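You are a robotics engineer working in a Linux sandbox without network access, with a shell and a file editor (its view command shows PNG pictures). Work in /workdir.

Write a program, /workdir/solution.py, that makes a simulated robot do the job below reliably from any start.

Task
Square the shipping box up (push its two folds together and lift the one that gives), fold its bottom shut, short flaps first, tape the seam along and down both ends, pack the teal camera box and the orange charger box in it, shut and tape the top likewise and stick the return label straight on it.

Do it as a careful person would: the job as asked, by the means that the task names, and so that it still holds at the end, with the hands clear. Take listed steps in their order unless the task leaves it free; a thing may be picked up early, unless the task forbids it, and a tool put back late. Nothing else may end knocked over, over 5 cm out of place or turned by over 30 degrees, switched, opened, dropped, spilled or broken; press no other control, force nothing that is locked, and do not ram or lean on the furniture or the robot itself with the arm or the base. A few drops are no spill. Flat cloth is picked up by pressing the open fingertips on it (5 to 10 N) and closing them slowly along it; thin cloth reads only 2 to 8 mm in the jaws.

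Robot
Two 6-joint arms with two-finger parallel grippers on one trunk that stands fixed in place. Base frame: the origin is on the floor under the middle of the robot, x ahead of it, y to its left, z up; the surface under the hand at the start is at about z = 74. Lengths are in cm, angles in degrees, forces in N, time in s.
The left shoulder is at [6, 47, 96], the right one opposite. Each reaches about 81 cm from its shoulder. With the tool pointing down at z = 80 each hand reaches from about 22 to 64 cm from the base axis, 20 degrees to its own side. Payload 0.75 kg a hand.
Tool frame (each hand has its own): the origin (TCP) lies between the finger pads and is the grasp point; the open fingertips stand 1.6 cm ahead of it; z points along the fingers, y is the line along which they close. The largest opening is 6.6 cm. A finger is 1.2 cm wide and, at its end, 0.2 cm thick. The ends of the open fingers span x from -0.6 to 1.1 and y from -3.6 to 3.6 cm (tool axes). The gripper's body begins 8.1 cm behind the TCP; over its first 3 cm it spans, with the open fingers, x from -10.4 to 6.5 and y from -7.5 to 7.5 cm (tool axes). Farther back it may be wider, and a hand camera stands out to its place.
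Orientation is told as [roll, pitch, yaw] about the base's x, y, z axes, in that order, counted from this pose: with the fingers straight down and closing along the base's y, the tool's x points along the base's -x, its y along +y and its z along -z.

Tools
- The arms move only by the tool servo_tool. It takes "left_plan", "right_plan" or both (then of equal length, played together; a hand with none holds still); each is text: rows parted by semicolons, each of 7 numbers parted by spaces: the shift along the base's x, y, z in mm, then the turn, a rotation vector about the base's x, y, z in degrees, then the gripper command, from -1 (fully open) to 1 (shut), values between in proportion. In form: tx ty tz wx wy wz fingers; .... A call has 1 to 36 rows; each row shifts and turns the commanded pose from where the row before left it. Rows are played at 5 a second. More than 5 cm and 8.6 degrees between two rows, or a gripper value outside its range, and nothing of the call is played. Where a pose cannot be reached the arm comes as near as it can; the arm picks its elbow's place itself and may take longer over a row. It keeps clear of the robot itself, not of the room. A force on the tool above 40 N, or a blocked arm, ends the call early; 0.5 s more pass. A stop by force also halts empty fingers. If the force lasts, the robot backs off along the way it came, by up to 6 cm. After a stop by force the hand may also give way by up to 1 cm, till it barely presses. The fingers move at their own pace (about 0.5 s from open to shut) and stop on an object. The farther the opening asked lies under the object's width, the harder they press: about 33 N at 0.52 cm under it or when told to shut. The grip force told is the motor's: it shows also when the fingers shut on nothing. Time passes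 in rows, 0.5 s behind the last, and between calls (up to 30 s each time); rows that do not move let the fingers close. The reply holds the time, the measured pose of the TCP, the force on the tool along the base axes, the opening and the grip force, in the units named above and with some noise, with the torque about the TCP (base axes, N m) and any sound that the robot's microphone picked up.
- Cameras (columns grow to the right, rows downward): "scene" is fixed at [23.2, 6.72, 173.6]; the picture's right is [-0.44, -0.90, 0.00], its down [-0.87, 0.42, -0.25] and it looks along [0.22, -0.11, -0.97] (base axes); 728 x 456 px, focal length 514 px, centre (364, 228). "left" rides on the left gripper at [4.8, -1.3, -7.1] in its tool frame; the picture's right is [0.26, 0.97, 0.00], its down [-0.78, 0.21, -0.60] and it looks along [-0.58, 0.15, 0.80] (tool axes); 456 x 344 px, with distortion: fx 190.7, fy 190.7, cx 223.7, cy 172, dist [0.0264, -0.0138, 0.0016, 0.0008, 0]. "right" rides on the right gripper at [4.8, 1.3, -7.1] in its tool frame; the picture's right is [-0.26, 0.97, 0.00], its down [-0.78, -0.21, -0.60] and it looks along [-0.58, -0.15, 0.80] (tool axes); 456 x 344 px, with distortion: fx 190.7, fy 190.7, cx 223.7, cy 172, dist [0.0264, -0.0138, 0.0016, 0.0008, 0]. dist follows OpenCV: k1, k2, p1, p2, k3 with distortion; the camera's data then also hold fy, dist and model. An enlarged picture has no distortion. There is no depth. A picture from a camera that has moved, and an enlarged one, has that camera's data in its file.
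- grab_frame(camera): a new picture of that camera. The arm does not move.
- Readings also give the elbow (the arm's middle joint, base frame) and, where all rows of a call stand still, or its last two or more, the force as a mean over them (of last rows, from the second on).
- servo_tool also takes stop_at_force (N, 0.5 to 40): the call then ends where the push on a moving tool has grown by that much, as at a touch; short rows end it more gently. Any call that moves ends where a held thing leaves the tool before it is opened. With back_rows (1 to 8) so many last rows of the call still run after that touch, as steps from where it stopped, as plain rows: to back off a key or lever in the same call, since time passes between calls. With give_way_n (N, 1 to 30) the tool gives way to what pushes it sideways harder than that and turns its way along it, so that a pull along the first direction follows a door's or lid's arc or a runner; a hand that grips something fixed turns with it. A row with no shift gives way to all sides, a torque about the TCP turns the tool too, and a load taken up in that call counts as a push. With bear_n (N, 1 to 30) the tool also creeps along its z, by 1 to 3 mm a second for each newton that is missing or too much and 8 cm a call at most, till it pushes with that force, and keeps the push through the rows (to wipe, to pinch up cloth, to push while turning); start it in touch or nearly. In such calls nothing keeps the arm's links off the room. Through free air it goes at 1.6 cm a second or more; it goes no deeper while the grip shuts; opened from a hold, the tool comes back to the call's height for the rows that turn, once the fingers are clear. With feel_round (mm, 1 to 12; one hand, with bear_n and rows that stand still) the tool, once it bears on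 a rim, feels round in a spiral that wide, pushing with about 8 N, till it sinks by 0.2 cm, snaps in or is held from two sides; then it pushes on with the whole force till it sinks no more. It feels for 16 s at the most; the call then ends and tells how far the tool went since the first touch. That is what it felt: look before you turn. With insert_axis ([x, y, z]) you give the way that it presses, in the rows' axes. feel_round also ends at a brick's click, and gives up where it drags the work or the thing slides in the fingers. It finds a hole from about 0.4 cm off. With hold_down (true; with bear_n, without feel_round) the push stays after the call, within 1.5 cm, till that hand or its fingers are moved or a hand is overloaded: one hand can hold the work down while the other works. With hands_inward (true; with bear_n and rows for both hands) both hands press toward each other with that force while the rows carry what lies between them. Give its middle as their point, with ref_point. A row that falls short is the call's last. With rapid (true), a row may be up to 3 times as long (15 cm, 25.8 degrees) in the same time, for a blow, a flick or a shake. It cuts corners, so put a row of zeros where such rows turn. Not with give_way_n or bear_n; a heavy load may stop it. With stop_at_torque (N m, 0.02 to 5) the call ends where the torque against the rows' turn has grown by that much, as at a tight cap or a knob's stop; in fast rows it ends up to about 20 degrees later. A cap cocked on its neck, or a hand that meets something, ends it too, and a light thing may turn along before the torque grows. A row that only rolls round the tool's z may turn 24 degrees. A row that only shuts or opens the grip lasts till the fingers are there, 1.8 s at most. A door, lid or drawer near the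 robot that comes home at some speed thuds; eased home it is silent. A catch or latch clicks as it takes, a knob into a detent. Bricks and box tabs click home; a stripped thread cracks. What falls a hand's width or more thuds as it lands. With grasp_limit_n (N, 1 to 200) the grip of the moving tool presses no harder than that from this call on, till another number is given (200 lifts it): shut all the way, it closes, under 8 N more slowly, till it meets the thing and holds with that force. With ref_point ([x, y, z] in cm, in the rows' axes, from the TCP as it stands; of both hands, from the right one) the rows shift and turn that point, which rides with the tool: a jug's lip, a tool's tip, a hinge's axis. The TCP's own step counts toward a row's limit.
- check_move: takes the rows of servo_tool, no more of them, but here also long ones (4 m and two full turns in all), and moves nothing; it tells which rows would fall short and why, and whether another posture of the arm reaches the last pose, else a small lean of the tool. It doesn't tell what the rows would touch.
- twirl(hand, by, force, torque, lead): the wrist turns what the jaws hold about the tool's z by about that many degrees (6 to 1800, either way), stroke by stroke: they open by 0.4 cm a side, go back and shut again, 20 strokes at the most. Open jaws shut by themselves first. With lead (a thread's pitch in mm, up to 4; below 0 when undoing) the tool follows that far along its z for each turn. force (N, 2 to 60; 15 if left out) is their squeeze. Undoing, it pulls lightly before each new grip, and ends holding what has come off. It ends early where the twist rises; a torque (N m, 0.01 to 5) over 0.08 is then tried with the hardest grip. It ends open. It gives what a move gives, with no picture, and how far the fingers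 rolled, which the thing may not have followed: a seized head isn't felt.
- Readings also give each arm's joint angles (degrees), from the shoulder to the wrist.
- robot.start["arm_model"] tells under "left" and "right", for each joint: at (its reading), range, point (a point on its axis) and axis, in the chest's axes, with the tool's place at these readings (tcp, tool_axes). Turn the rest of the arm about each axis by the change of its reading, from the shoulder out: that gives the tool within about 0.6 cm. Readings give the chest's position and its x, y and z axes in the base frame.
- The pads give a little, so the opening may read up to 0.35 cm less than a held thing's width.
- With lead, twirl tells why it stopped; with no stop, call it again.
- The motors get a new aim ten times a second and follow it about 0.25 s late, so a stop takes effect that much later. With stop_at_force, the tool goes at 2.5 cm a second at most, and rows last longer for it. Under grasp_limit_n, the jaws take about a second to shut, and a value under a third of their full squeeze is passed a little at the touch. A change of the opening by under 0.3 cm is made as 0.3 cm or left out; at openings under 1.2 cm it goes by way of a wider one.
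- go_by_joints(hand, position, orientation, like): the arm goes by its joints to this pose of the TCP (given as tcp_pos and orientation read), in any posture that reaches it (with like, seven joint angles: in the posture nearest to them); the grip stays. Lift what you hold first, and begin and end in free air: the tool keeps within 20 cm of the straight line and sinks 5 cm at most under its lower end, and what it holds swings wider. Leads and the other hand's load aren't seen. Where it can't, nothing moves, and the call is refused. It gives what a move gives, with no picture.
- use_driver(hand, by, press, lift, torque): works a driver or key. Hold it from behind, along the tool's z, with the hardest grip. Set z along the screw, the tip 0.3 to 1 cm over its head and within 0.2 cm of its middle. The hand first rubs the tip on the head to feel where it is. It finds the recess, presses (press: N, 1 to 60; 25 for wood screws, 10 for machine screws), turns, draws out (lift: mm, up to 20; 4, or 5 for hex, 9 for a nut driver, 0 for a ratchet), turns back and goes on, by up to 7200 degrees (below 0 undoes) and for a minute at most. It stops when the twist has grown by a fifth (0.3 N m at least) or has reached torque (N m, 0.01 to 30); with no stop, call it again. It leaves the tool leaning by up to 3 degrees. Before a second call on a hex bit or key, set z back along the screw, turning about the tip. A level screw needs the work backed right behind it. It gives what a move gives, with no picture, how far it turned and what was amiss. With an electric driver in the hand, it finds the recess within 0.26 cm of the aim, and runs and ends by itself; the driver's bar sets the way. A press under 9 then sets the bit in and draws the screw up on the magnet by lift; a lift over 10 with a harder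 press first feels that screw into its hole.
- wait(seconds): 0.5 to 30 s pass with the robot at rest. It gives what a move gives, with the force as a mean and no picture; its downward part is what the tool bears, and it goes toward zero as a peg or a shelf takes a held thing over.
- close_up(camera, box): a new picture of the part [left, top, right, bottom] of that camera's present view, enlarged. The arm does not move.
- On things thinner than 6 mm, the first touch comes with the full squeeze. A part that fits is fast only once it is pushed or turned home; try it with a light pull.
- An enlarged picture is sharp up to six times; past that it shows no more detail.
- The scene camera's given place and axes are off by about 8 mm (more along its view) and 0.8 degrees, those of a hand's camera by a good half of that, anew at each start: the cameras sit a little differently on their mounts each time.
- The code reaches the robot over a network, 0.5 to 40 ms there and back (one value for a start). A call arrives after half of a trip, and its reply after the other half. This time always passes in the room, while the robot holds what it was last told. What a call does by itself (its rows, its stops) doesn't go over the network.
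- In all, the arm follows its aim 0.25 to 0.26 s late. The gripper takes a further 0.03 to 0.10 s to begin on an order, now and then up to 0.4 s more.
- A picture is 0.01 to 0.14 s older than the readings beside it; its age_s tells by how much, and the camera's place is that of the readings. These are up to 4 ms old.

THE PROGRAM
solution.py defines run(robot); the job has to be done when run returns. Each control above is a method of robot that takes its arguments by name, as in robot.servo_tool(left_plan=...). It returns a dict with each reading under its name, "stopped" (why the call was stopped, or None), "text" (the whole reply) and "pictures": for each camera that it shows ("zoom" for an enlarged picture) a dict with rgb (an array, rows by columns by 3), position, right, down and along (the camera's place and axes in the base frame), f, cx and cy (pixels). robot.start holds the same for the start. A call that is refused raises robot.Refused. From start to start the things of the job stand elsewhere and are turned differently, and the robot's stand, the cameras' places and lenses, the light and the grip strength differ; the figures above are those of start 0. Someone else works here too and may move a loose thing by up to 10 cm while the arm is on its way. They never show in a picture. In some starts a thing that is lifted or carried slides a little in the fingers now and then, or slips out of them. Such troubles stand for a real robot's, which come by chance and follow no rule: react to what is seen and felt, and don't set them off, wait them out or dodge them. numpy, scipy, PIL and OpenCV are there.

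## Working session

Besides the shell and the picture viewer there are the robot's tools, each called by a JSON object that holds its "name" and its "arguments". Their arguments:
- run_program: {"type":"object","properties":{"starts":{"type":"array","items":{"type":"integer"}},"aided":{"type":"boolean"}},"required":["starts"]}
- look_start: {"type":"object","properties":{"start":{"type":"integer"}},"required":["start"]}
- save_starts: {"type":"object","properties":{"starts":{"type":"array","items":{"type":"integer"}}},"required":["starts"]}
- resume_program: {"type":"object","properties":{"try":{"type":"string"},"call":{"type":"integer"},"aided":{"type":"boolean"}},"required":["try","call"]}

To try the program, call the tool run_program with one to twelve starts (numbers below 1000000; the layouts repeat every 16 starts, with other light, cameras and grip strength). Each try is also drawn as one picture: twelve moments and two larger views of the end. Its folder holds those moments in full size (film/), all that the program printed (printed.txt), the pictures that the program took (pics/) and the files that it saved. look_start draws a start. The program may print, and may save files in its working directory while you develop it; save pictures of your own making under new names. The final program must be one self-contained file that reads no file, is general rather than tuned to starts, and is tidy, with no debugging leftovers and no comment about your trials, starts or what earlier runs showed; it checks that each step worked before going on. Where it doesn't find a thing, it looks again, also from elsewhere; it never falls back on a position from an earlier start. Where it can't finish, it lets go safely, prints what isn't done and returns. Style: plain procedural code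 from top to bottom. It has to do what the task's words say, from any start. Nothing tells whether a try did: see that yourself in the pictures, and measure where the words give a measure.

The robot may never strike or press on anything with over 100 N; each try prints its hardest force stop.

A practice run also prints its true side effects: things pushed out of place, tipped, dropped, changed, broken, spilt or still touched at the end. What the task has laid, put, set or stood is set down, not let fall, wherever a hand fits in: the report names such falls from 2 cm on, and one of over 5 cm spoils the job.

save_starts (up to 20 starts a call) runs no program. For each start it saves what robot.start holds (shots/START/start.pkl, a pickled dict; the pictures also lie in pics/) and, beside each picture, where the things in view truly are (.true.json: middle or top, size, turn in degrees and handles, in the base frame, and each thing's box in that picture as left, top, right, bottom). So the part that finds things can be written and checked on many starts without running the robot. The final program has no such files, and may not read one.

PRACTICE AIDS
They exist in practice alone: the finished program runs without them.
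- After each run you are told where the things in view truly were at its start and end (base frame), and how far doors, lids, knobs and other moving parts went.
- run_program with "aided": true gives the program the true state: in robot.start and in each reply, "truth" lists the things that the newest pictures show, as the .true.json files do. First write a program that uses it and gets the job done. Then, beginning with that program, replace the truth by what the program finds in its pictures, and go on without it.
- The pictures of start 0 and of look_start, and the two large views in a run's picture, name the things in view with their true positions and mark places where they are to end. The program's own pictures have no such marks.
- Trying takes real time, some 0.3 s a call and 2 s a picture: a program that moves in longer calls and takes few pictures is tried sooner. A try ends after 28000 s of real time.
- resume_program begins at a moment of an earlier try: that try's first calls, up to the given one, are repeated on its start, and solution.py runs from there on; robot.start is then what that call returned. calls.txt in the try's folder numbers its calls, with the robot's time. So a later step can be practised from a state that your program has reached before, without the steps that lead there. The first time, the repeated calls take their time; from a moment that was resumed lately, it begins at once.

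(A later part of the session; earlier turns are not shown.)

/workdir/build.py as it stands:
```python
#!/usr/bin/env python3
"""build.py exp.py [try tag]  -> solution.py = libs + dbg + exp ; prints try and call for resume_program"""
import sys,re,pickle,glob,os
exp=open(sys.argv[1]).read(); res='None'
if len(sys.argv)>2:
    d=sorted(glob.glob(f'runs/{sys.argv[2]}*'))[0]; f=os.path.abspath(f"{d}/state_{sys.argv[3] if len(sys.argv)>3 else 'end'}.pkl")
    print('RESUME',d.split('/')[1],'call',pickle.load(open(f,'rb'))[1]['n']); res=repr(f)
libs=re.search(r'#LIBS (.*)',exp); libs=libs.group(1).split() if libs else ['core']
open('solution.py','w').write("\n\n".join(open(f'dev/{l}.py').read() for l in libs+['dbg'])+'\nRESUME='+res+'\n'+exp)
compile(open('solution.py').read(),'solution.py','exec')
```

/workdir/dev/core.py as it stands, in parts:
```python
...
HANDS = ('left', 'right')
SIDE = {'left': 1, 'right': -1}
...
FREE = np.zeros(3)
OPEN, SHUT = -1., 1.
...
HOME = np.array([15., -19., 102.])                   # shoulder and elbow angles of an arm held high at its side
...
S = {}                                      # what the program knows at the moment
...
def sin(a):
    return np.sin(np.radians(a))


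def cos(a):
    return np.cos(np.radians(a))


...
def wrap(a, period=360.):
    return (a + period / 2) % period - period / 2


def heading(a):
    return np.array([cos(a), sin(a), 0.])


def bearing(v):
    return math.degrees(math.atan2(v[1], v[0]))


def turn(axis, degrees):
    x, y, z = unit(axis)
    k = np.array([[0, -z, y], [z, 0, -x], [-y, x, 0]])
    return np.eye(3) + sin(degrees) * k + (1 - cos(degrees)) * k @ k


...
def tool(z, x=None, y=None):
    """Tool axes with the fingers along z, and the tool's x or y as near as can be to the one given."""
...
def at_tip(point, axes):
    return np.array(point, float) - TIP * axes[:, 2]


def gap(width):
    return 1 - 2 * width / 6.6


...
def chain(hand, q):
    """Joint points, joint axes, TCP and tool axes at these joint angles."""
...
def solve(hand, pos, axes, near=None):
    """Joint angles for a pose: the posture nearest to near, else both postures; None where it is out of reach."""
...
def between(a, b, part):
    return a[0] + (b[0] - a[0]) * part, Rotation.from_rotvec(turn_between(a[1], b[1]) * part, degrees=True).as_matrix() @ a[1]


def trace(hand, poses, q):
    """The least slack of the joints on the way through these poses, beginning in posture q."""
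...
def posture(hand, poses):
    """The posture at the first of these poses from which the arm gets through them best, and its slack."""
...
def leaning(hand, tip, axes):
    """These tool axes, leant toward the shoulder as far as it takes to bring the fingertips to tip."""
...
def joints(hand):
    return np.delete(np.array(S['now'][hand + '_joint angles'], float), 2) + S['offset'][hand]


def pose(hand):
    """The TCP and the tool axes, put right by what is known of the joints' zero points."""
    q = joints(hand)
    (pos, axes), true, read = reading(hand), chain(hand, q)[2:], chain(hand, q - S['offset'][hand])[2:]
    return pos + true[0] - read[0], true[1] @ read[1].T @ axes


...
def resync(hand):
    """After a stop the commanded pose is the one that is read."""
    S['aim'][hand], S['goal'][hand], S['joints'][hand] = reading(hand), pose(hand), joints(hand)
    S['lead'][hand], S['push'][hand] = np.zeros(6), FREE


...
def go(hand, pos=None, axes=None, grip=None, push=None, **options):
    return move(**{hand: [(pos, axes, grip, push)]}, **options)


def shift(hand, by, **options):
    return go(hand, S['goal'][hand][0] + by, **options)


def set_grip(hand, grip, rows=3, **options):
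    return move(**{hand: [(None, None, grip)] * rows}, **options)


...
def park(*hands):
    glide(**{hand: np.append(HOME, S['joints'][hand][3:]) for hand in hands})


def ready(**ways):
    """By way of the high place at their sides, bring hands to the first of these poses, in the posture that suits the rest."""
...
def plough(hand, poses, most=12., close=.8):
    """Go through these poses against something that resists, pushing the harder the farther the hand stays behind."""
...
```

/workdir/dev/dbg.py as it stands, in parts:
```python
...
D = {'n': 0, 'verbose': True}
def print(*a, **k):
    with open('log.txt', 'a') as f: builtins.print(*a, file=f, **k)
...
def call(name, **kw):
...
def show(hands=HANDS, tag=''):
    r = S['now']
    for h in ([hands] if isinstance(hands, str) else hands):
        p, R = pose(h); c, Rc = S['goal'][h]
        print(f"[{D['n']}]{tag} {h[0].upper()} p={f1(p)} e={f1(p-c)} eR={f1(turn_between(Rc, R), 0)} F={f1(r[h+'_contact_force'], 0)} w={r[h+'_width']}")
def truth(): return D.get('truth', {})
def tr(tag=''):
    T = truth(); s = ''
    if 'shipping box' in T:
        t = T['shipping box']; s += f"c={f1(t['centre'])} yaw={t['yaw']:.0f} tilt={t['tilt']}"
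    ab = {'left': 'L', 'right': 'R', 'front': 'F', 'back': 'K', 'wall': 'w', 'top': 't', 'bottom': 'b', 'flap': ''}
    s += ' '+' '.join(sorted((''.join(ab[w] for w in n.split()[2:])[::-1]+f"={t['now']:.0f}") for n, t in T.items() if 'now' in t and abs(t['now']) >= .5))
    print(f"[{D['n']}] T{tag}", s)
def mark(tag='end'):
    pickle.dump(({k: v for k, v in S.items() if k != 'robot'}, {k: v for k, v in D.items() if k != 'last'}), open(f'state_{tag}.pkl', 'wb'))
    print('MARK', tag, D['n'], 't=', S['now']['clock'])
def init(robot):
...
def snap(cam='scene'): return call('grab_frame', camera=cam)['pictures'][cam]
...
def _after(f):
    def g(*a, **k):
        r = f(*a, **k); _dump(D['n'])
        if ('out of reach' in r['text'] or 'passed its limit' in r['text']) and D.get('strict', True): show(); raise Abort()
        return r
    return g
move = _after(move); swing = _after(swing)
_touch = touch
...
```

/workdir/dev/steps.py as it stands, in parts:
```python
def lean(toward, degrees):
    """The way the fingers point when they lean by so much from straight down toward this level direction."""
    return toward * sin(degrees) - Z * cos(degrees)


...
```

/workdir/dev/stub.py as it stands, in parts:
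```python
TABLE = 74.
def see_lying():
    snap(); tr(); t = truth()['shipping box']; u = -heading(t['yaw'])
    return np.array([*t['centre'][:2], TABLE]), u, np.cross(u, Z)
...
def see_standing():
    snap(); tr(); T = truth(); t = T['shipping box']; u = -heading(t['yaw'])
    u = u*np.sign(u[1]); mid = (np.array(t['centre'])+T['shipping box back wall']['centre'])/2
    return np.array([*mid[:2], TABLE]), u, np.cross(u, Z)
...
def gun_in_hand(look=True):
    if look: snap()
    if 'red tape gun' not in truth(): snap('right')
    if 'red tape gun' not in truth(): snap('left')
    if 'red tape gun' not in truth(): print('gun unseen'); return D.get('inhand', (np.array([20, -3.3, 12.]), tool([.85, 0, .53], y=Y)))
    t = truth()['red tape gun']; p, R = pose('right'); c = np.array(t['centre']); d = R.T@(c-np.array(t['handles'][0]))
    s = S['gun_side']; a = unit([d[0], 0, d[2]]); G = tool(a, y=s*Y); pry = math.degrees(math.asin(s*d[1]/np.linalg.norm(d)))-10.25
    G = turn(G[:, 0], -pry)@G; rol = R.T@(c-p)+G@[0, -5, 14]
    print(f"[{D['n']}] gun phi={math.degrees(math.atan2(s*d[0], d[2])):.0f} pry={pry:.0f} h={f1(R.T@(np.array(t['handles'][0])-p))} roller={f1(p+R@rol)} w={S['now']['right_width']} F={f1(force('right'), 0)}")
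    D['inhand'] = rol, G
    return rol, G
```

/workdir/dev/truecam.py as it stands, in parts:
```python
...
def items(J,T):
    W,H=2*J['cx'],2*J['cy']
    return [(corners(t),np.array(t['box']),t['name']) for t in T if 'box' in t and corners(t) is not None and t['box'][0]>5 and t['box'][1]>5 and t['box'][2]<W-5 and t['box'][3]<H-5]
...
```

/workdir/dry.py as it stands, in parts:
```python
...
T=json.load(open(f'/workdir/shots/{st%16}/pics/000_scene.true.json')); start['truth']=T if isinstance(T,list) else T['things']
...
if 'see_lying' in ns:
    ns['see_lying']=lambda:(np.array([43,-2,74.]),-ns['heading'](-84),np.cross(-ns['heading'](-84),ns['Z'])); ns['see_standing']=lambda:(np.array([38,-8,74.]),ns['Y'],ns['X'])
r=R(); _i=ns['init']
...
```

```bash
cd /workdir && python3 - <<'E'
s=open('dev/stub.py').read()
s=s.replace("return D.get('inhand', (np.array([20, -3.3, 12.]), tool([.85, 0, .53], y=Y)))","return D.setdefault('inhand', (turn(Y, -60)@[0, -3.3, 20.5], turn(Y, -60)))")
open('dev/stub.py','w').write(s)
E
python3 build.py dev/e26.py 048 shut && python3 dry.py 3 | grep -v -e tips -e unseen
```

```text
RESUME 048_start3 call 178
MARK gun 201 t= 20.899999999999967
  !![202] right LIMIT (14, array([ 30., -31., 131.,  -1.,  18., 176.]))
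MARK beside 205 t= 26.19999999999995
  !![206] right LIMIT (0, array([ 56., -13., 119., -60.,  56., 265.]))
  !![210] right LIMIT (0, array([ 59.,  -8., 114., -60.,  58., 266.]))
  !![214] right LIMIT (0, array([ 60.,  -7., 112., -60.,  59., 267.]))
  !![218] right LIMIT (0, array([ 61.,  -5., 111., -59.,  60., 267.]))
  !![222] right LIMIT (0, array([ 62.,  -3., 109., -59.,  61., 267.]))
  !![226] right LIMIT (0, array([ 63.,  -2., 107., -59.,  62., 267.]))
MARK pressed 229 t= 32.399999999999935
  !![230] right LIMIT (0, array([ 63.,  -2., 105., -59.,  62., 266.]))
  !![234] right LIMIT (0, array([ 63.,  -3., 102., -57.,  64., 262.]))
  !![238] right LIMIT (0, array([ 63.,  -2.,  99., -56.,  67., 258.]))
MARK corner 244 t= 36.699999999999974

dry t= 37
```

```bash
cd /workdir && cat > dev/t_gun.py <<'E'
exec(open('/workdir/dev/core.py').read()); exec(open('/workdir/dev/steps.py').read())
np.set_printoptions(precision=0,suppress=True,linewidth=200); TABLE=74
S['shoulder']={'right':np.array([6,-47,96.]),'left':np.array([6,47,96.])}; S['joints']={h:np.array([50,20,80,0,80,50.]) for h in HANDS}
def gun_axes(m, psi): return tool(-m*cos(psi) - Z*sin(psi), y=-m*sin(psi) + Z*cos(psi))
def path(g,a,phi,flip,c,m,top=18.1,at=-6.5,end=55):
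    b=np.cross(Z,a); lying=tool(a,y=b); inhand=turn(Y,phi)@(np.diag([-1,-1,1]) if flip else np.eye(3)); hold=np.array([0,-1.7,at]); W=[]
    rim = np.array([[x, -5 + 1.3*sin(k), 14 + 1.3*cos(k)] for x in (2.9, -2.5) for k in range(0, 360, 30)])
    for part in np.linspace(0,1,6):
        _, axes = between((g, lying), (g, gun_axes(-X, 75)), part)
        pos = g + lying @ [0, -5, 14] - 12*part*X + axes @ (hold - [0, -5, 14]); pos[2] = TABLE - ((rim - hold) @ axes[2]).min()
        W.append((pos,axes@inhand))
    W.append((W[-1][0]+10*Z,W[-1][1]))
    for s,z,psi in ((-16,top-5,85),(-11,top-5,85),(-11,top+1.3,80),(11,top+1.3,75),(12,top-5,end)):
        G=gun_axes(m,psi); W.append((c+s*m+z*Z+G@(hold-[0,-5,14]),G@inhand))
    return W
def qs(W,q):
    out=[q]
    for a,b in zip(W,W[1:]):
        for k in range(1,7):
            q=solve('right',*between(a,b,k/6),q)
            if q is None: return out
        out.append(q)
    return out
if __name__=='__main__':
  for c,m,n in (([38.5,-5.9,74],Y,9),([41,-10,74],-X,12)):
    for g,yaw in (([49.7,-45.2,76.9],17),([45,-58,76.9],-9),([52,-50,76.9],29)):
      for phi in (50,60,75,90):
        s=''
        for flip in (0,1):
          W=path(np.array(g),heading(yaw),phi,flip,np.array(c),m)[:n+1]
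          for q in solve('right',*W[0]): s+=f' {trace("right",W,q):5.0f}'
        print(m,yaw,phi,s)
  for q in qs(W:=path(np.array([49.7,-45.2,76.9]),heading(17),60,0,np.array([41,-10,74]),-X),solve('right',*W[0])[0]): print(q)
E
python3 dev/t_gun.py
```

```text
[0. 1. 0.] 17 50    -80  -260  -260   -80
[0. 1. 0.] 17 60    -92  -272  -272   -92
[0. 1. 0.] 17 75   -106   -56  -106   -22
[0. 1. 0.] 17 90    -86   -54   -86    -6
[0. 1. 0.] -9 50    -80  -260  -260   -80
[0. 1. 0.] -9 60    -92  -272  -272   -92
[0. 1. 0.] -9 75   -106   -59  -106   -29
[0. 1. 0.] -9 90    -86   -59   -86   -28
[0. 1. 0.] 29 50    -80  -260  -260   -80
[0. 1. 0.] 29 60    -92  -272  -272   -92
[0. 1. 0.] 29 75   -106   -59  -106   -23
[0. 1. 0.] 29 90    -86   -58   -86    -7
[-1. -0. -0.] 17 50    -99   -99   -99   -99
[-1. -0. -0.] 17 60     12  -110  -110    10
[-1. -0. -0.] 17 75     23   -94   -94     2
[-1. -0. -0.] 17 90     15   -80   -80    -6
[-1. -0. -0.] -9 50    -99   -99   -99   -99
[-1. -0. -0.] -9 60    -21  -110  -110   -21
[-1. -0. -0.] -9 75     -0   -94   -94   -21
[-1. -0. -0.] -9 90     -7   -80   -80   -28
[-1. -0. -0.] 29 50    -99   -99   -99   -99
[-1. -0. -0.] 29 60     20  -110  -110     8
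[-1. -0. -0.] 29 75     21   -94   -94     0
[-1. -0. -0.] 29 90     14   -80   -80    -7
[  -9.   22.  134.  105.   13. -129.]
[ -5.  11. 131.  41.  26. -39.]
[ -5.   9. 122.  36.  47. -10.]
[ -9.  12. 111.  42.  65.   9.]
[-15.  18. 101.  50.  78.  26.]
[-21.  26.  93.  59.  86.  41.]
[-21.  20.  83.  59.  95.  55.]
[ 21.  46.  34.  55.  75. 105.]
[23. 31. 60. 58. 67. 96.]
[ 24.  26.  58.  54.  68. 100.]
[ 46. -16. 111.  51.  41. 101.]
[ 67. -23. 136.  80.   4.  59.]
```

```bash
cd /workdir
cat dev/sub.py; cat dev/e21.py; python3 dev/sub.py steps <<'E'
def stand_up(c, u, v, to, to_u):
    """Pinch the left short flap of the lying box and roll the box onto its far end, turning it on the way."""
    spin = wrap(bearing(to_u) - bearing(u))
    hold, heel = c + 10.8 * u - 10.2 * v + 11 * Z, c + 13.1 * v

    def rolled(axes, a, up=0.):
        part = max(a - 90, 0) / 90
        m = turn(Z, spin * part) @ turn(u, min(a, 90))
        middle = heel + turn(u, min(a, 90)) @ (8 * Z) + (to - heel - 8 * v) * min(a / 120, 1)
        return middle + up * Z + m @ (hold - heel - 8 * Z), m @ axes
    axes = max((tool(lean(v, 68), x=side * Z) for side in (-1, 1)),
               key=lambda axes: posture('left', [rolled(axes, a) for a in range(0, 181, 15)])[1])
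    way = [rolled(axes, a, 1.) for a in range(0, 181, 10)]
    ready(left=[(hold - 7 * axes[:, 2] + 6 * Z + 12 * u, axes), (hold - 6 * axes[:, 2], axes), *way]); snap(); tr()
    move(left=[(hold - 6 * axes[:, 2], None, OPEN), (hold,)], step=2)
    set_grip('left', SHUT, 4); show('left')
    move(left=way[:10], step=1.5, twist=4); snap(); tr()
    move(left=way[10:], step=1.5, twist=4); snap(); tr()
    move(left=[rolled(axes, 180, -.2)], step=.4); show('left')
    set_grip('left', gap(4))
    shift('left', -8 * S['goal']['left'][1][:, 2] + 3 * to_u)


def fold_short_flaps(c, u, rim, deepest=155):
    """Push both short flaps in at once, so far down into the box that they spring back to about level."""
    def pushing(hand, a, off=0.):
        out = SIDE[hand] * u
        radius = np.interp(a, (0, 40, 90), (7, 6, 5.5))
        tip = c + 11.2 * out + (rim - .3) * Z + radius * (Z * cos(a) - out * sin(a)) + (.6 + off) * (out * cos(a) + Z * sin(a))
        axes = tool(lean(-out, np.interp(a, (0, 90, 150), (30, 20, 0) if hand == 'left' else (0, 0, 0))), x=-out)
        axes = leaning(hand, tip, axes)
        return at_tip(tip, axes), axes
    angles = [*range(0, deepest, 12), deepest]
    for hand in HANDS: print(hand, [round(math.degrees(math.acos(-pushing(hand, a)[1][2, 2]))) for a in angles])
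    ready(**{hand: [(pushing(hand, 0, 4)[0] + 3 * Z, pushing(hand, 0, 7)[1])] + [pushing(hand, a) for a in angles] for hand in HANDS})
    move(**{hand: [(*pushing(hand, 0, 4), SHUT), pushing(hand, 0, 1)] for hand in HANDS}, step=1.5)
    for part in (angles[:4], angles[4:8], angles[8:]):
        move(**{hand: [pushing(hand, a) for a in part] for hand in HANDS}, step=.7); show(); snap(); tr()
    call('wait', seconds=25); snap(); tr()
    move(**{hand: [pushing(hand, a) for a in (140, 120, 100, 90)] + [pushing(hand, 90, 6), pushing(hand, 80, 10)] for hand in HANDS}, step=1.5)


def fold_long_flaps(c, u, rim, first_angle):
    """Fold the left long flap with the left hand and the right one with the right; the left ends holding both down."""
    v = np.cross(u, Z)

    def pushing(hand, a, off=0.):
        out = SIDE[hand] * v
        if hand == 'left':
            axes = tool(lean(turn(Z, np.interp(a, (-60, 30), (70, 15))) @ -v, np.interp(a, (-40, 50), (64, 55))), x=-Z)
            along = np.interp(a, (-60, 0), (8.5, 6))
        else:
            axes, along = tool(lean(v, 50), x=-Z), -3
        radius = np.interp(a, (-60, 0, 40, 90), (6, 6.8, 6.4, 5.7))
        tip = c + along * u + 8.2 * out + rim * Z + radius * (Z * cos(a) - out * sin(a)) + (.5 + off) * (out * cos(a) + Z * sin(a))
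        return at_tip(tip, axes), axes
    second = [pushing('right', a) for a in range(0, 91, 10)]
    first = [pushing('left', a) for a in range(int(first_angle), 85, 10)] + [pushing('left', 90)]
    pinch = tool(lean(u, 15), x=u)
    hold = c - 3 * u - 8.2 * v + (rim + 4.5) * Z
    under = pushing('left', first_angle, 2)
    pinch = max((pinch, pinch @ np.diag([-1, -1, 1])), key=lambda pinch: posture('right', [(hold, pinch), *second])[1])
    ready(right=[(hold - 9 * pinch[:, 2], pinch), (hold, pinch), *second], left=[(under[0] - 10 * under[1][:, 2] + 3 * Z, under[1]), *first])
    move(right=[(None, None, OPEN), (hold,)], left=[(None, None, SHUT), (under[0] - 6 * under[1][:, 2] - 2 * Z,)], step=2)
    set_grip('right', SHUT, 4)
    move(right=[(None, None, None, -8 * Z)], left=[under], step=2); show(); snap(); tr()
    plough('left', first[:-1])
    move(left=[(*first[-1], None, -15 * Z)], step=.9); show(); snap(); tr(); mark('far')
    go('right', push=FREE)
    set_grip('right', gap(4))
    move(right=[(hold - 8 * pinch[:, 2],), (pushing('right', 0, 5)[0] + 3 * Z, second[0][1], SHUT), pushing('right', 0, 1.2)], step=2); show(); snap(); tr()
    plough('right', second[:-1])
    move(right=[(*second[-1], None, -12 * Z)], step=.7); show(); snap(); tr(); mark('near')
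    hold = first[-1][0] - 4.2 * v
    move(left=[(None, None, None, FREE), (first[-1][0] + .7 * Z,), (hold + .7 * Z,), (hold,), (None, None, None, -12 * Z)], step=.7); show(); snap(); tr()
    move(right=[(None, None, None, FREE), (second[-1][0] + 2 * Z,), (second[-1][0] + 10 * Z - 8 * v,)], step=2)
E
cat > dev/e27.py <<'E'
#LIBS core stub steps
def exp(robot):
    init(robot); c,u,v=see_lying(); print(c,u)
    park('right')
    to,to_u=np.array([41,-7,74.]),heading(160)
    stand_up(c,u,v,to,to_u); park('left'); mark('stood')
    c,u,v=see_standing(); print(c,u)
    fold_short_flaps(c,u,18.1); park(*HANDS); mark('short')
    c,u,v=see_standing(); print(c,u)
    fold_long_flaps(c,u,18.1,-88); park('right'); show(); print(see_standing()); mark('shut')
E
sed -i "s/u = u\*np.sign(u\[1\]); mid/u = u*np.sign(u@heading(150)); mid/" dev/stub.py
sed -i "s/ns\['see_standing'\]=lambda:(np.array(\[38,-8,74.\]),ns\['Y'\],ns\['X'\])/ns['see_standing']=lambda:(np.array([41,-7,74.]),ns['heading'](160),ns['heading'](70))/" dry.py
python3 build.py dev/e27.py 040 90 && python3 dry.py 3 | grep -v -e tips -e unseen
```

```text
import re,sys
def sub(path,new):
    s=open(path).read()
    for f in re.findall(r'^def .*?(?=^def |\Z)',new,re.S|re.M):
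        name=re.match(r'def (\w+)',f).group(1)
        m=re.search(r'^def '+name+r'\(.*?(?=^def |^# ---|\Z)',s,re.S|re.M)
        s=s[:m.start()]+f.strip('\n')+'\n\n\n'+s[m.end():] if m else s.rstrip('\n')+'\n\n\n'+f.strip('\n')+'\n'
    open(path,'w').write(s.rstrip('\n')+'\n')
sub('/workdir/dev/'+sys.argv[1]+'.py',sys.stdin.read())
#LIBS core stub steps
def exp(robot):
    init(robot); c,u,v=see_lying()
    stand_up(c,u,v,np.array([39,-6,74.]),Y); print(see_standing()); mark('stood')Traceback (most recent call last):
  File "/workdir/build.py", line 7, in <module>
    print('RESUME',d.split('/')[1],'call',pickle.load(open(f,'rb'))[1]['n']); res=repr(f)
                                                      ~~~~^^^^^^^^
FileNotFoundError: [Errno 2] No such file or directory: '/workdir/runs/040_start3/state_90.pkl'
```

```bash
cd /workdir && ls runs/040_start3/*.pkl | tail -12 | tr '\n' ' '; grep MARK runs/040_start3/log.txt; grep RESUME= runs/044_start3/solution.py
```

```text
runs/040_start3/state_83.pkl runs/040_start3/state_87.pkl runs/040_start3/state_89.pkl runs/040_start3/state_91.pkl runs/040_start3/state_92.pkl runs/040_start3/state_93.pkl runs/040_start3/state_94.pkl runs/040_start3/state_96.pkl runs/040_start3/state_98.pkl runs/040_start3/state_square.pkl runs/040_start3/state_stood.pkl runs/040_start3/state_upright.pkl MARK upright 82 t= 103.0
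MARK square 90 t= 133.9
MARK stood 101 t= 151.0
RESUME='/workdir/runs/040_start3/state_square.pkl'
```

```bash
cd /workdir && python3 build.py dev/e27.py 040 square && python3 dry.py 3 | grep -v -e tips -e unseen
```

```text
RESUME 040_start3 call 90
  !![96] left body 
  !![98] left LIMIT (19, array([  49.,   40.,   37.,  178.,  -98., -126.]))
  !![100] left LIMIT (0, None)
  !![102] left LIMIT (0, array([ 55.,  27.,  67., 200., -72., -60.]))
  !![103] left LIMIT (0, array([ 55.,  28.,  69., 201., -70., -61.]))
  !![104] left LIMIT (0, array([ 54.,  24.,  70., 200., -73., -60.]))
  !![105] left LIMIT (0, array([ 50.,  14.,  73., 200., -78., -58.]))
MARK stood 105 t= 30.899999999999938
left [30, 29, 27, 26, 25, 23, 22, 21, 18, 14, 10, 6, 2, 0]
right [10, 6, 4, 2, 0, 0, 0, 0, 0, 0, 0, 0, 0, 0]
  !![112] left other arm 3.8
  !![112] right other arm 3.6
  !![114] left other arm 1.9
  !![114] right other arm 1.9
  !![118] left other arm 3.9
  !![118] right other arm 2.1
MARK short 119 t= 79.00000000000016
MARK far 147 t= 108.80000000000035
MARK near 162 t= 124.70000000000049
(array([41., -7., 74.]), array([-0.94,  0.34,  0.  ]), array([0.34, 0.94, 0.  ]))
MARK shut 166 t= 132.40000000000035

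dry t= 132
```

```bash
cd /workdir && python3 dev/sub.py steps <<'E'
def stand_up(c, u, v, to, to_u):
    """Pinch the right short flap of the lying box and roll the box onto its far end."""
    spin = wrap(bearing(to_u) - bearing(u))
    axes = tool(lean(v, 68), x=-Z)
    hold, heel = c - 10.8 * u - 10.2 * v + 11 * Z, c + 13.1 * v

    def rolled(a, up=0.):
        m = turn(Z, spin * a / 90) @ turn(u, a)
        return heel + (to - 8 * np.cross(to_u, Z) - heel) * a / 90 + up * Z + m @ (hold - heel), m @ axes
    way = [rolled(a, 1.) for a in range(0, 91, 10)]
    ready(right=[(hold - 7 * axes[:, 2] + 6 * Z - 12 * u, axes), (hold - 6 * axes[:, 2], axes), *way])
    move(right=[(hold - 6 * axes[:, 2], None, OPEN), (hold,)], step=2)
    set_grip('right', SHUT, 4); show('right')
    move(right=way, step=1.5, twist=4)
    move(right=[rolled(90, -.2)], step=.4); show('right'); snap(); tr()
    set_grip('right', gap(4))
    go('right', S['goal']['right'][0] + 6 * Z, tool(lean(to_u, 10), x=-X))


def carry(c, u, rim, to, to_u):
    """Pinch the right short flap of the empty, open box and stand the box elsewhere."""
    v, spin = np.cross(u, Z), wrap(bearing(to_u) - bearing(u))
    hold = -11.2 * u - 2 * v + (rim + 4.5) * Z

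    def carried(axes, part, up=0.):
        m = turn(Z, spin * part)
        return c + (to - c) * part + m @ hold + up * Z, m @ axes
    axes = max((tool(lean(v, 22), y=side * u) for side in (1, -1)),
               key=lambda axes: posture('right', [carried(axes, part) for part in (0, .3, .6, 1)])[1])
    way = [carried(axes, part, 1.2) for part in np.linspace(0, 1, 7)]
    ready(right=[(c + hold - 8 * axes[:, 2], axes), *way])
    move(right=[(None, None, OPEN), carried(axes, 0)], step=2)
    set_grip('right', SHUT, 4); show('right')
    move(right=way, step=1.2, twist=4)
    move(right=[carried(axes, 1, -.2)], step=.4); snap(); tr()
    set_grip('right', gap(4))
    shift('right', -8 * S['goal']['right'][1][:, 2])


def fold_short_flaps(c, u, rim, deepest=155):
    """Push both short flaps in at once, so far down into the box that they spring back to about level."""
    v = np.cross(u, Z)

    def pushing(hand, a, off=0.):
        out = SIDE[hand] * u
        radius = np.interp(a, (0, 40, 90), (7, 6, 5.5))
        tip = c + 11.2 * out + (rim - .3) * Z + radius * (Z * cos(a) - out * sin(a)) + (.6 + off) * (out * cos(a) + Z * sin(a))
        aside = np.interp(a, (90, 135), (1, 0))
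        axes = tool(lean(-out, np.interp(a, (0, 90, 150), (30, 22, 0) if hand == 'left' else (8, 12, 0))), x=-out)
        if hand == 'right':
            axes = turn(u, -np.interp(a, (0, 90, 135), (28, 14, 0))) @ axes
        tip = tip + SIDE[hand] * aside * v
        axes = leaning(hand, tip, axes)
        return at_tip(tip, axes), axes
    angles = [*range(0, deepest, 12), deepest]
    for hand in HANDS: print(hand, [round(math.degrees(math.acos(-pushing(hand, a)[1][2, 2]))) for a in angles])
    ready(**{hand: [(pushing(hand, 0, 4)[0] + 3 * Z, pushing(hand, 0, 7)[1])] + [pushing(hand, a) for a in angles] for hand in HANDS})
    move(**{hand: [(*pushing(hand, 0, 4), SHUT), pushing(hand, 0, 1)] for hand in HANDS}, step=1.5)
    for part in (angles[:4], angles[4:8], angles[8:]):
        move(**{hand: [pushing(hand, a) for a in part] for hand in HANDS}, step=.7); show(); snap(); tr()
    call('wait', seconds=25); snap(); tr()
    move(**{hand: [pushing(hand, a) for a in (140, 120, 100, 90)] + [pushing(hand, 90, 6), pushing(hand, 80, 10)] for hand in HANDS}, step=1.5)
E
cat > dev/e27.py <<'E'
#LIBS core stub steps
def exp(robot):
    init(robot); c,u,v=see_standing(); print(c,u)
    if START%16==3 and 'dry' in os.getcwd(): c,u=np.array([39,-6,74.]),Y
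    carry(c,u,18.1,np.array([42,-7,74.]),heading(160)); park('right'); mark('carried')
    c,u,v=see_standing(); print(c,u)
    fold_short_flaps(c,u,18.1); park(*HANDS); mark('short')
    c,u,v=see_standing(); print(c,u)
    fold_long_flaps(c,u,18.1,-88); park('right'); show(); print(see_standing()); mark('shut')
E
python3 -c "
import numpy as np
exec(open('dev/core.py').read()); u=heading(160); print(turn(u,-20)@-Z, np.cross(u,Z))"
python3 build.py dev/e27.py 044 stood && python3 dry.py 3 | grep -v -e tips -e unseen
```

```text
[ 0.11697778  0.3213938  -0.93969262] [ 0.34202014  0.93969262 -0.        ]
RESUME 044_start3 call 108
MARK carried 119 t= 19.099999999999973
left [30, 29, 28, 27, 26, 25, 24, 23, 20, 15, 11, 7, 2, 0]
right [29, 27, 26, 24, 23, 21, 20, 19, 16, 12, 8, 4, 1, 0]
  !![129] right other arm 3.6
  !![129] left other arm 3.5
  !![133] right other arm 2.8
  !![133] left other arm 2.8
MARK short 134 t= 69.90000000000009
MARK far 162 t= 99.70000000000029
MARK near 177 t= 115.60000000000042
(array([41., -7., 74.]), array([-0.94,  0.34,  0.  ]), array([0.34, 0.94, 0.  ]))
MARK shut 181 t= 123.30000000000051

dry t= 123
```

{"name": "resume_program", "arguments": {"try": "044_start3", "call": 108, "aided": true}}

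```text
start 3: the program ran to its end; ended at 181 s after 15 calls; force stops 0; side effects: none; picture: runs/050_start3/film.png
truly, at the start (base frame, cm): shipping box middle [41.5, 0.0, 74.2], turned -70.0 degrees; teal camera box middle [47.2, 26.9, 76.1], turned -158.0 degrees; shipping box inside top [37.3, -1.5, 82.3], turned -70.0 degrees; orange charger box middle [33.0, 24.6, 75.7], turned 14.0 degrees; return label middle [61.4, 30.5, 81.5], turned -112.0 degrees; shipping box left bottom flap middle [32.3, -0.1, 74.8], turned to 0.0 degrees (shut 90.0, open 0.0); shipping box front bottom flap middle [32.9, -3.1, 74.2], turned to 0.0 degrees (shut 90.0, open 0.0); shipping box left wall middle [40.5, 2.8, 74.8], turned to 2.0 degrees (shut 90.0, open 0.0); shipping box back bottom flap middle [38.3, -18.2, 75.1], turned to 0.0 degrees (shut 90.0, open 0.0); shipping box back wall middle [46.9, -15.1, 75.1], turned to 178.0 degrees (shut 90.0, open 0.0); shipping box left top flap middle [48.7, 5.8, 74.8], turned to 0.0 degrees (shut 90.0, open 0.0); shipping box front top flap middle [50.1, 3.0, 74.2], turned to 0.0 degrees (shut 90.0, open 0.0); shipping box back top flap middle [55.5, -12.0, 75.1], turned to 0.0 degrees (shut 90.0, open 0.0); label feeder middle [63.8, 29.5, 77.7], turned -112.0 degrees
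truly, at the end (base frame, cm): shipping box middle [39.2, -14.6, 87.1], turned -19.0 degrees; teal camera box middle [47.1, 27.0, 76.1], turned -159.0 degrees; shipping box inside top [41.8, -6.8, 91.6], turned -19.0 degrees; orange charger box middle [33.0, 24.6, 75.7], turned 14.0 degrees; return label middle [61.4, 30.5, 81.5], turned -112.0 degrees; shipping box front bottom flap middle [39.2, -14.5, 96.3], turned to 1.2 degrees (shut 90.0, open 0.0); shipping box right bottom flap middle [52.6, -10.5, 95.9], turned to 0.5 degrees (shut 90.0, open 0.0); shipping box left bottom flap middle [31.4, -3.3, 95.9], turned to 0.0 degrees (shut 90.0, open 0.0); shipping box back bottom flap middle [46.1, 4.6, 92.3], turned to -88.4 degrees (shut 90.0, open 0.0); shipping box right wall middle [52.6, -10.5, 87.1], turned to 88.2 degrees (shut 90.0, open 0.0); shipping box front top flap middle [39.2, -14.5, 78.0], turned to 1.2 degrees (shut 90.0, open 0.0); shipping box left wall middle [31.4, -3.3, 87.1], turned to 88.2 degrees (shut 90.0, open 0.0); red tape gun middle [49.7, -45.2, 76.9], turned 17.0 degrees; shipping box back wall middle [44.8, 0.8, 87.1], turned to 91.8 degrees (shut 90.0, open 0.0); shipping box right top flap middle [52.6, -10.5, 78.4], turned to 0.0 degrees (shut 90.0, open 0.0); shipping box left top flap middle [31.4, -3.3, 78.4], turned to -0.0 degrees (shut 90.0, open 0.0)
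truly, parts that move: shipping box left bottom flap turns from 90 (shut) to 0 (open) degrees: 0 at the start, 0 to 0 on the way, 0 at the end; shipping box front bottom flap turns from 90 (shut) to 0 (open) degrees: 0 at the start, 0 to 1.2 on the way, 1.2 at the end; shipping box left wall turns from 90 (shut) to 0 (open) degrees: 2 at the start, 2 to 89 on the way, 88.2 at the end; shipping box back bottom flap turns from 90 (shut) to 0 (open) degrees: 0 at the start, -88.4 to 0 on the way, -88.4 at the end; shipping box back wall turns from 90 (shut) to 0 (open) degrees: 178 at the start, 91 to 178 on the way, 91.8 at the end; shipping box left top flap turns from 90 (shut) to 0 (open) degrees: 0 at the start, 0 to 0 on the way, -0 at the end; shipping box front top flap turns from 90 (shut) to 0 (open) degrees: 0 at the start, 0 to 1.5 on the way, 1.2 at the end; shipping box back top flap turns from 90 (shut) to 0 (open) degrees: 0 at the start, 0 to 0.2 on the way, 0.1 at the end
```

```bash
cd /workdir && ./l 050 140; ./m 050 5 .38
```

```text
== 050_start3
[109] T c=30.7 -5.6 87.1 yaw=-89 tilt=90 bF=1 bK=-88 bR=1 wK=91 wL=89 wR=89
[38.9  -5.55 74.  ] [-0.02  1.   -0.  ]
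[114] R p=37.0 -16.9 96.6 e=-0.1 -0.1 0.0 eR=0 -0 -0 F=-1 1 5 w=0.25
[117] T c=39.2 -14.5 87.3 yaw=-19 tilt=90 bF=1 bK=-88 bR=0 tF=1 wK=92 wL=88 wR=88
MARK carried 120 t= 177.5
[121] T c=39.2 -14.6 87.1 yaw=-19 tilt=90 bF=1 bK=-88 bR=0 wK=92 wL=88 wR=88
[42.  -6.9 74. ] [-0.95  0.33 -0.  ]
left [30, 29, 28, 27, 26, 25, 24, 23, 20, 15, 11, 7, 2, 0]
right [29, 27, 26, 24, 23, 21, 20, 19, 16, 12, 8, 4, 1, 0]
File "solution.py", line 171, in call
reply = getattr(S['robot'], name)(**arguments)
Refused: it found no way there; nothing moved
```

View /workdir/pics/m.png

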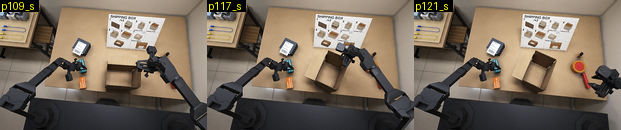

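```bash
cd /workdir && python3 dev/sub.py core <<'E'
def glide(**targets):
    """Take the arms to these joint angles, each joint turning evenly."""
    count = max(math.ceil(np.abs(q - S['joints'][hand]).max() / 12) for hand, q in targets.items())
    ways = {hand: [chain(hand, S['joints'][hand] + (q - S['joints'][hand]) * (k + 1) / count)[2:] for k in range(count)]
            for hand, q in targets.items() if np.abs(q - S['joints'][hand]).max() > 1}
    if ways:
        move(**ways, step=4.5, twist=8)


def swing(hand, q):
    """At the high place, turn the wrist to these angles; where it has to flip, it goes straight through its stretched pose."""
    for _ in range(3):
        twist, bend, roll = S['joints'][hand][3:]
        if bend * q[4] < 0 or abs(twist - q[3]) > 60:
            glide(**{hand: np.append(HOME, (twist, math.copysign(35, bend), roll))})
            glide(**{hand: np.append(HOME, (twist, math.copysign(35, q[4]), roll))})
            glide(**{hand: np.append(HOME, (q[3], math.copysign(35, q[4]), q[5]))})
        glide(**{hand: np.append(HOME, q[3:])})
        if np.abs(joints(hand) - S['joints'][hand]).max() < 25:
            return
        print('swing again', hand, joints(hand), S['joints'][hand])
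        resync(hand)


def ready(**ways):
    """By way of the high place at their sides, bring hands to the first of these poses, in the posture that suits the rest."""
    postures = {hand: posture(hand, way)[0] for hand, way in ways.items()}
    park(*ways)
    for hand, q in postures.items():
        swing(hand, q)
    glide(**postures)
E
python3 - <<'E'
s=open('/workdir/dev/dbg.py').read()
s=s.replace("move = _after(move); swing = _after(swing)","move = _after(move)")
open('/workdir/dev/dbg.py','w').write(s)
s=open('/workdir/dev/e27.py').read()
s=s.replace("""    init(robot); c,u,v=see_standing(); print(c,u)
    if START%16==3 and 'dry' in os.getcwd(): c,u=np.array([39,-6,74.]),Y
    carry(c,u,18.1,np.array([42,-7,74.]),heading(160)); park('right'); mark('carried')
""","    init(robot)\n")
open('/workdir/dev/e27.py','w').write(s)
E
python3 build.py dev/e27.py 050 carried && python3 dry.py 3 | grep -v -e tips -e unseen
```

```text
RESUME 050_start3 call 120
left [30, 29, 28, 27, 26, 25, 24, 23, 20, 15, 11, 7, 2, 0]
right [29, 27, 26, 24, 23, 21, 20, 19, 16, 12, 8, 4, 1, 0]
  !![133] right other arm 3.6
  !![133] left other arm 3.5
  !![137] right other arm 2.8
  !![137] left other arm 2.8
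MARK short 138 t= 57.900000000000034
MARK far 169 t= 101.80000000000045
MARK near 184 t= 117.70000000000059
(array([41., -7., 74.]), array([-0.94,  0.34,  0.  ]), array([0.34, 0.94, 0.  ]))
MARK shut 188 t= 125.40000000000067

dry t= 125
```

{"name": "resume_program", "arguments": {"try": "050_start3", "call": 120, "aided": true}}

```text
start 3: the program ran to its end; ended at 237 s after 20 calls; force stops 0; side effects: none; picture: runs/051_start3/film.png
truly, at the start (base frame, cm): shipping box middle [41.5, 0.0, 74.2], turned -70.0 degrees; teal camera box middle [47.2, 26.9, 76.1], turned -158.0 degrees; shipping box inside top [37.3, -1.5, 82.3], turned -70.0 degrees; orange charger box middle [33.0, 24.6, 75.7], turned 14.0 degrees; return label middle [61.4, 30.5, 81.5], turned -112.0 degrees; shipping box left bottom flap middle [32.3, -0.1, 74.8], turned to 0.0 degrees (shut 90.0, open 0.0); shipping box front bottom flap middle [32.9, -3.1, 74.2], turned to 0.0 degrees (shut 90.0, open 0.0); shipping box left wall middle [40.5, 2.8, 74.8], turned to 2.0 degrees (shut 90.0, open 0.0); shipping box back bottom flap middle [38.3, -18.2, 75.1], turned to 0.0 degrees (shut 90.0, open 0.0); shipping box back wall middle [46.9, -15.1, 75.1], turned to 178.0 degrees (shut 90.0, open 0.0); shipping box left top flap middle [48.7, 5.8, 74.8], turned to 0.0 degrees (shut 90.0, open 0.0); shipping box front top flap middle [50.1, 3.0, 74.2], turned to 0.0 degrees (shut 90.0, open 0.0); shipping box back top flap middle [55.5, -12.0, 75.1], turned to 0.0 degrees (shut 90.0, open 0.0); label feeder middle [63.8, 29.5, 77.7], turned -112.0 degrees
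truly, at the end (base frame, cm): shipping box middle [38.3, -14.4, 87.1], turned -18.0 degrees; teal camera box middle [47.1, 27.0, 76.1], turned -159.0 degrees; shipping box inside top [40.8, -6.7, 91.6], turned -18.0 degrees; orange charger box middle [33.0, 24.6, 75.7], turned 14.0 degrees; return label middle [61.4, 30.5, 81.5], turned -112.0 degrees; shipping box front bottom flap middle [38.2, -14.5, 96.3], turned to -0.4 degrees (shut 90.0, open 0.0); shipping box left bottom flap middle [34.0, -4.3, 92.3], turned to 83.0 degrees (shut 90.0, open 0.0); shipping box right bottom flap middle [48.1, -9.2, 94.1], turned to 56.0 degrees (shut 90.0, open 0.0); shipping box left wall middle [30.1, -3.1, 87.1], turned to 90.8 degrees (shut 90.0, open 0.0); shipping box front top flap middle [38.2, -14.4, 78.0], turned to -0.2 degrees (shut 90.0, open 0.0); shipping box right wall middle [51.3, -10.2, 87.1], turned to 90.8 degrees (shut 90.0, open 0.0); red tape gun middle [49.7, -45.2, 76.9], turned 17.0 degrees; shipping box left top flap middle [30.1, -3.1, 78.4], turned to -0.0 degrees (shut 90.0, open 0.0)
truly, parts that move: shipping box left bottom flap turns from 90 (shut) to 0 (open) degrees: 0 at the start, 0 to 136.8 on the way, 83 at the end; shipping box front bottom flap turns from 90 (shut) to 0 (open) degrees: 0 at the start, -7 to 1.2 on the way, -0.4 at the end; shipping box left wall turns from 90 (shut) to 0 (open) degrees: 2 at the start, 2 to 90.8 on the way, 90.8 at the end; shipping box back bottom flap turns from 90 (shut) to 0 (open) degrees: 0 at the start, -88.4 to 0 on the way, -88.4 at the end; shipping box back wall turns from 90 (shut) to 0 (open) degrees: 178 at the start, 89.2 to 178 on the way, 89.2 at the end; shipping box left top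 flap turns from 90 (shut) to 0 (open) degrees: 0 at the start, 0 to 0 on the way, -0 at the end; shipping box front top flap turns from 90 (shut) to 0 (open) degrees: 0 at the start, -12.6 to 1.5 on the way, -0.2 at the end; shipping box back top flap turns from 90 (shut) to 0 (open) degrees: 0 at the start, 0 to 11.7 on the way, 1 at the end
```

```bash
cd /workdir && ./l 051 140; ./crop 051 280,100,620,370 .8 5 1
```

```text
== 051_start3
[121] T c=39.2 -14.6 87.1 yaw=-19 tilt=90 bF=1 bK=-88 bR=0 wK=92 wL=88 wR=88
[42.  -6.9 74. ] [-0.95  0.33 -0.  ]
left [30, 29, 28, 27, 26, 25, 24, 23, 20, 15, 11, 7, 2, 0]
right [29, 27, 26, 24, 23, 21, 20, 19, 16, 12, 8, 4, 1, 0]
[130] L p=32.5 -3.7 98.8 e=-1.5 -0.6 0.3 eR=-0 0 -2 F=-9 14 -1 w=0.0
[130] R p=50.9 -12.8 98.4 e=1.5 -1.7 -0.1 eR=-0 -0 -2 F=20 5 2 w=0.0
[131] T c=37.8 -14.0 87.1 yaw=-19 tilt=90 bF=-1 bK=-88 bL=32 bR=16 tF=1 wK=96 wL=84 wR=84
[132] L p=35.5 -4.6 95.8 e=-0.9 -0.7 1.4 eR=-2 -0 -1 F=-11 18 6 w=0.0
[132] R p=48.5 -11.5 95.2 e=1.2 -1.3 0.7 eR=0 -1 -2 F=-10 -13 1 w=0.0
[133] T c=38.3 -13.9 87.1 yaw=-19 tilt=90 bF=-7 bK=-88 bL=68 bR=66 tF=0 tK=2 wK=95 wL=85 wR=85
[134] L p=36.1 -3.1 89.4 e=2.0 1.1 0.7 eR=-0 -1 2 F=4 2 2 w=0.0
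[134] R p=49.9 -9.0 92.9 e=0.0 0.7 4.2 eR=3 -3 1 F=-11 -7 32 w=0.0
[135] T c=39.7 -12.4 87.0 yaw=-18 tilt=90 bF=-0 bK=-88 bL=136 bR=95 tK=12 wK=92 wL=88 wR=88
[137] T c=39.7 -12.4 87.0 yaw=-18 tilt=90 bK=-88 bL=137 bR=94 tK=12 wK=92 wL=88 wR=88
MARK short 139 t= 237.0
[140] T c=38.3 -14.4 87.1 yaw=-18 tilt=90 bL=83 bR=56 wL=91 wR=91
File "solution.py", line 705, in exp
c,u,v=see_standing(); print(c,u)
File "solution.py", line 339, in see_standing
u = u*np.sign(u@heading(150)); mid = (np.array(t['centre'])+T['shipping box back wall']['centre'])/2
KeyError: 'shipping box back wall'
```

View /workdir/pics/m.png

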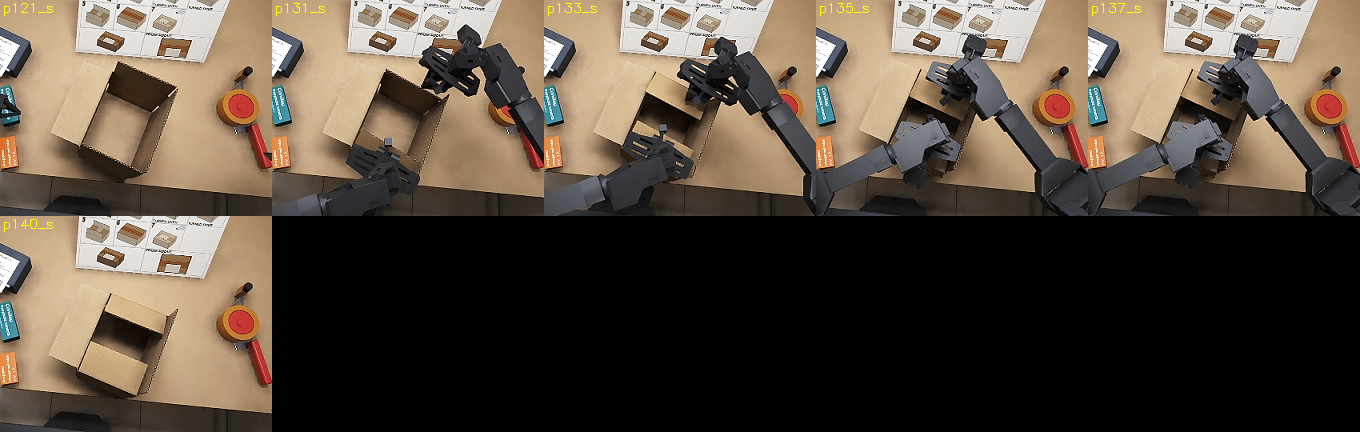

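```bash
cd /workdir && python3 dev/sub.py steps <<'E'
def fold_short_flaps(c, u, rim, aside, deepest=155):
    """Push both short flaps in at once, so far down into the box that they spring back to about level."""
    v = np.cross(u, Z)

    def pushing(hand, a, off=0.):
        out = SIDE[hand] * u
        radius, outer = np.interp(a, (0, 40, 90), (7, 6, 5.5)), out * cos(a) + Z * sin(a)
        tip = c + 11.2 * out + aside * v + (rim - .3) * Z + radius * (Z * cos(a) - out * sin(a)) + (.6 + off) * outer
        axes = tool(lean(-out, np.interp(a, (0, 90, 150), (30, 22, 0) if hand == 'left' else (8, 12, 0))), x=-out)
        if hand == 'right':
            axes = turn(u, -np.interp(a, (0, 80, 120), (28, 12, 0))) @ axes
        axes = leaning(hand, tip, axes)
        return at_tip(tip, axes), axes, None, -outer * (0 if off else np.interp(a, (0, 12, 40, 90), (2, 6, 5, 3)))
    angles = [*range(0, deepest, 12), deepest]
    ready(**{hand: [(pushing(hand, 0, 4)[0] + 3 * Z, pushing(hand, 0, 7)[1])] + [pushing(hand, a) for a in angles] for hand in HANDS})
    move(**{hand: [(*pushing(hand, 0, 4)[:2], SHUT), pushing(hand, 0, 1)] for hand in HANDS}, step=1.5)
    for part in (angles[:4], angles[4:8], angles[8:]):
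        move(**{hand: [pushing(hand, a) for a in part] for hand in HANDS}, step=.7); show(); snap(); tr()
    call('wait', seconds=25)
    move(**{hand: [pushing(hand, a, .1) for a in (140, 120, 100, 90)] + [pushing(hand, 90, 6), pushing(hand, 80, 10)] for hand in HANDS}, step=1.5)
E
python3 dev/sub.py stub <<'E'
def see_standing():
    snap(); tr(); T = truth(); t = T['shipping box']; u = -heading(t['yaw'])
    u = u*np.sign(u@heading(150)); v = np.cross(u, Z); front = np.array(t['centre'])
    side = np.sign((np.array(T.get('shipping box inside', D['all']['shipping box inside'])['top'])-front)@v)
    w = T.get('shipping box left wall', T.get('shipping box right wall', {'now': 90}))['now']
    mid = front+8.15*side*v-(8*cos(w))*heading(t['yaw'])*-1*-1*-1*0
    if 'shipping box back wall' in T: mid = (front+T['shipping box back wall']['centre'])/2
    return np.array([*mid[:2], TABLE]), u, v
E
sed -i 's/    mid = front+8.15\*side\*v-.*/    mid = front+8.15*side*v/; /    w = T.get(.shipping box left wall/d' dev/stub.py
sed -i 's/fold_short_flaps(c,u,18.1)/fold_short_flaps(c,u,18.1,2.5)/' dev/e27.py
python3 build.py dev/e27.py 050 carried && python3 dry.py 3 | grep -v -e tips -e unseen
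```

```text
RESUME 050_start3 call 120
  !![133] left other arm 3.9
  !![133] right other arm 3.6
  !![136] right other arm 3.6
  !![136] left other arm 3.0
MARK short 137 t= 57.70000000000004
MARK far 168 t= 101.60000000000046
MARK near 183 t= 117.5000000000006
(array([41., -7., 74.]), array([-0.94,  0.34,  0.  ]), array([0.34, 0.94, 0.  ]))
MARK shut 187 t= 125.20000000000068

dry t= 125
```

{"name": "resume_program", "arguments": {"try": "050_start3", "call": 120, "aided": true}}

```text
start 3: the program ran to its end; ended at 308 s after 70 calls; force stops 0; side effects: parcel left bottom is still touched; parcel back bottom is still touched; picture: runs/052_start3/film.png
truly, at the start (base frame, cm): shipping box middle [41.5, 0.0, 74.2], turned -70.0 degrees; teal camera box middle [47.2, 26.9, 76.1], turned -158.0 degrees; shipping box inside top [37.3, -1.5, 82.3], turned -70.0 degrees; orange charger box middle [33.0, 24.6, 75.7], turned 14.0 degrees; return label middle [61.4, 30.5, 81.5], turned -112.0 degrees; shipping box left bottom flap middle [32.3, -0.1, 74.8], turned to 0.0 degrees (shut 90.0, open 0.0); shipping box front bottom flap middle [32.9, -3.1, 74.2], turned to 0.0 degrees (shut 90.0, open 0.0); shipping box left wall middle [40.5, 2.8, 74.8], turned to 2.0 degrees (shut 90.0, open 0.0); shipping box back bottom flap middle [38.3, -18.2, 75.1], turned to 0.0 degrees (shut 90.0, open 0.0); shipping box back wall middle [46.9, -15.1, 75.1], turned to 178.0 degrees (shut 90.0, open 0.0); shipping box left top flap middle [48.7, 5.8, 74.8], turned to 0.0 degrees (shut 90.0, open 0.0); shipping box front top flap middle [50.1, 3.0, 74.2], turned to 0.0 degrees (shut 90.0, open 0.0); shipping box back top flap middle [55.5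, -12.0, 75.1], turned to 0.0 degrees (shut 90.0, open 0.0); label feeder middle [63.8, 29.5, 77.7], turned -112.0 degrees
truly, at the end (base frame, cm): shipping box middle [42.4, -9.2, 87.2], turned -4.0 degrees; teal camera box middle [47.1, 27.0, 76.1], turned -159.0 degrees; shipping box inside top [42.9, -1.0, 91.6], turned -4.0 degrees; orange charger box middle [33.0, 24.6, 75.7], turned 14.0 degrees; return label middle [61.4, 30.5, 81.5], turned -112.0 degrees; shipping box left bottom flap middle [35.9, -0.7, 90.5], turned to 108.8 degrees (shut 90.0, open 0.0); shipping box left wall middle [32.1, -0.3, 87.1], turned to 87.6 degrees (shut 90.0, open 0.0); shipping box front bottom flap middle [42.4, -9.1, 96.3], turned to 1.4 degrees (shut 90.0, open 0.0); shipping box back bottom flap middle [43.8, 3.0, 92.2], turned to 90.3 degrees (shut 90.0, open 0.0); shipping box left top flap middle [32.2, -0.4, 78.4], turned to 1.4 degrees (shut 90.0, open 0.0); shipping box right bottom flap middle [50.4, -1.4, 91.7], turned to 92.1 degrees (shut 90.0, open 0.0); shipping box back wall middle [44.1, 7.0, 87.1], turned to 92.4 degrees (shut 90.0, open 0.0); shipping box front top flap middle [42.4, -9.3, 78.1], turned to -0.5 degrees (shut 90.0, open 0.0); shipping box back top flap middle [44.1, 6.3, 78.0], turned to 9.2 degrees (shut 90.0, open 0.0); shipping box leaflet middle [77.7, -13.2, 87.3], turned -90.0 degrees
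truly, parts that move: shipping box left bottom flap turns from 90 (shut) to 0 (open) degrees: 0 at the start, 0 to 157.1 on the way, 108.8 at the end; shipping box front bottom flap turns from 90 (shut) to 0 (open) degrees: 0 at the start, 0 to 10.7 on the way, 1.4 at the end; shipping box left wall turns from 90 (shut) to 0 (open) degrees: 2 at the start, 2 to 88.6 on the way, 87.6 at the end; shipping box back bottom flap turns from 90 (shut) to 0 (open) degrees: 0 at the start, -88.4 to 90.8 on the way, 90.3 at the end; shipping box back wall turns from 90 (shut) to 0 (open) degrees: 178 at the start, 91.4 to 178 on the way, 92.4 at the end; shipping box left top flap turns from 90 (shut) to 0 (open) degrees: 0 at the start, 0 to 1.9 on the way, 1.4 at the end; shipping box front top flap turns from 90 (shut) to 0 (open) degrees: 0 at the start, -5.9 to 1.5 on the way, -0.5 at the end; shipping box back top flap turns from 90 (shut) to 0 (open) degrees: 0 at the start, 0 to 18.1 on the way, 9.2 at the end
```

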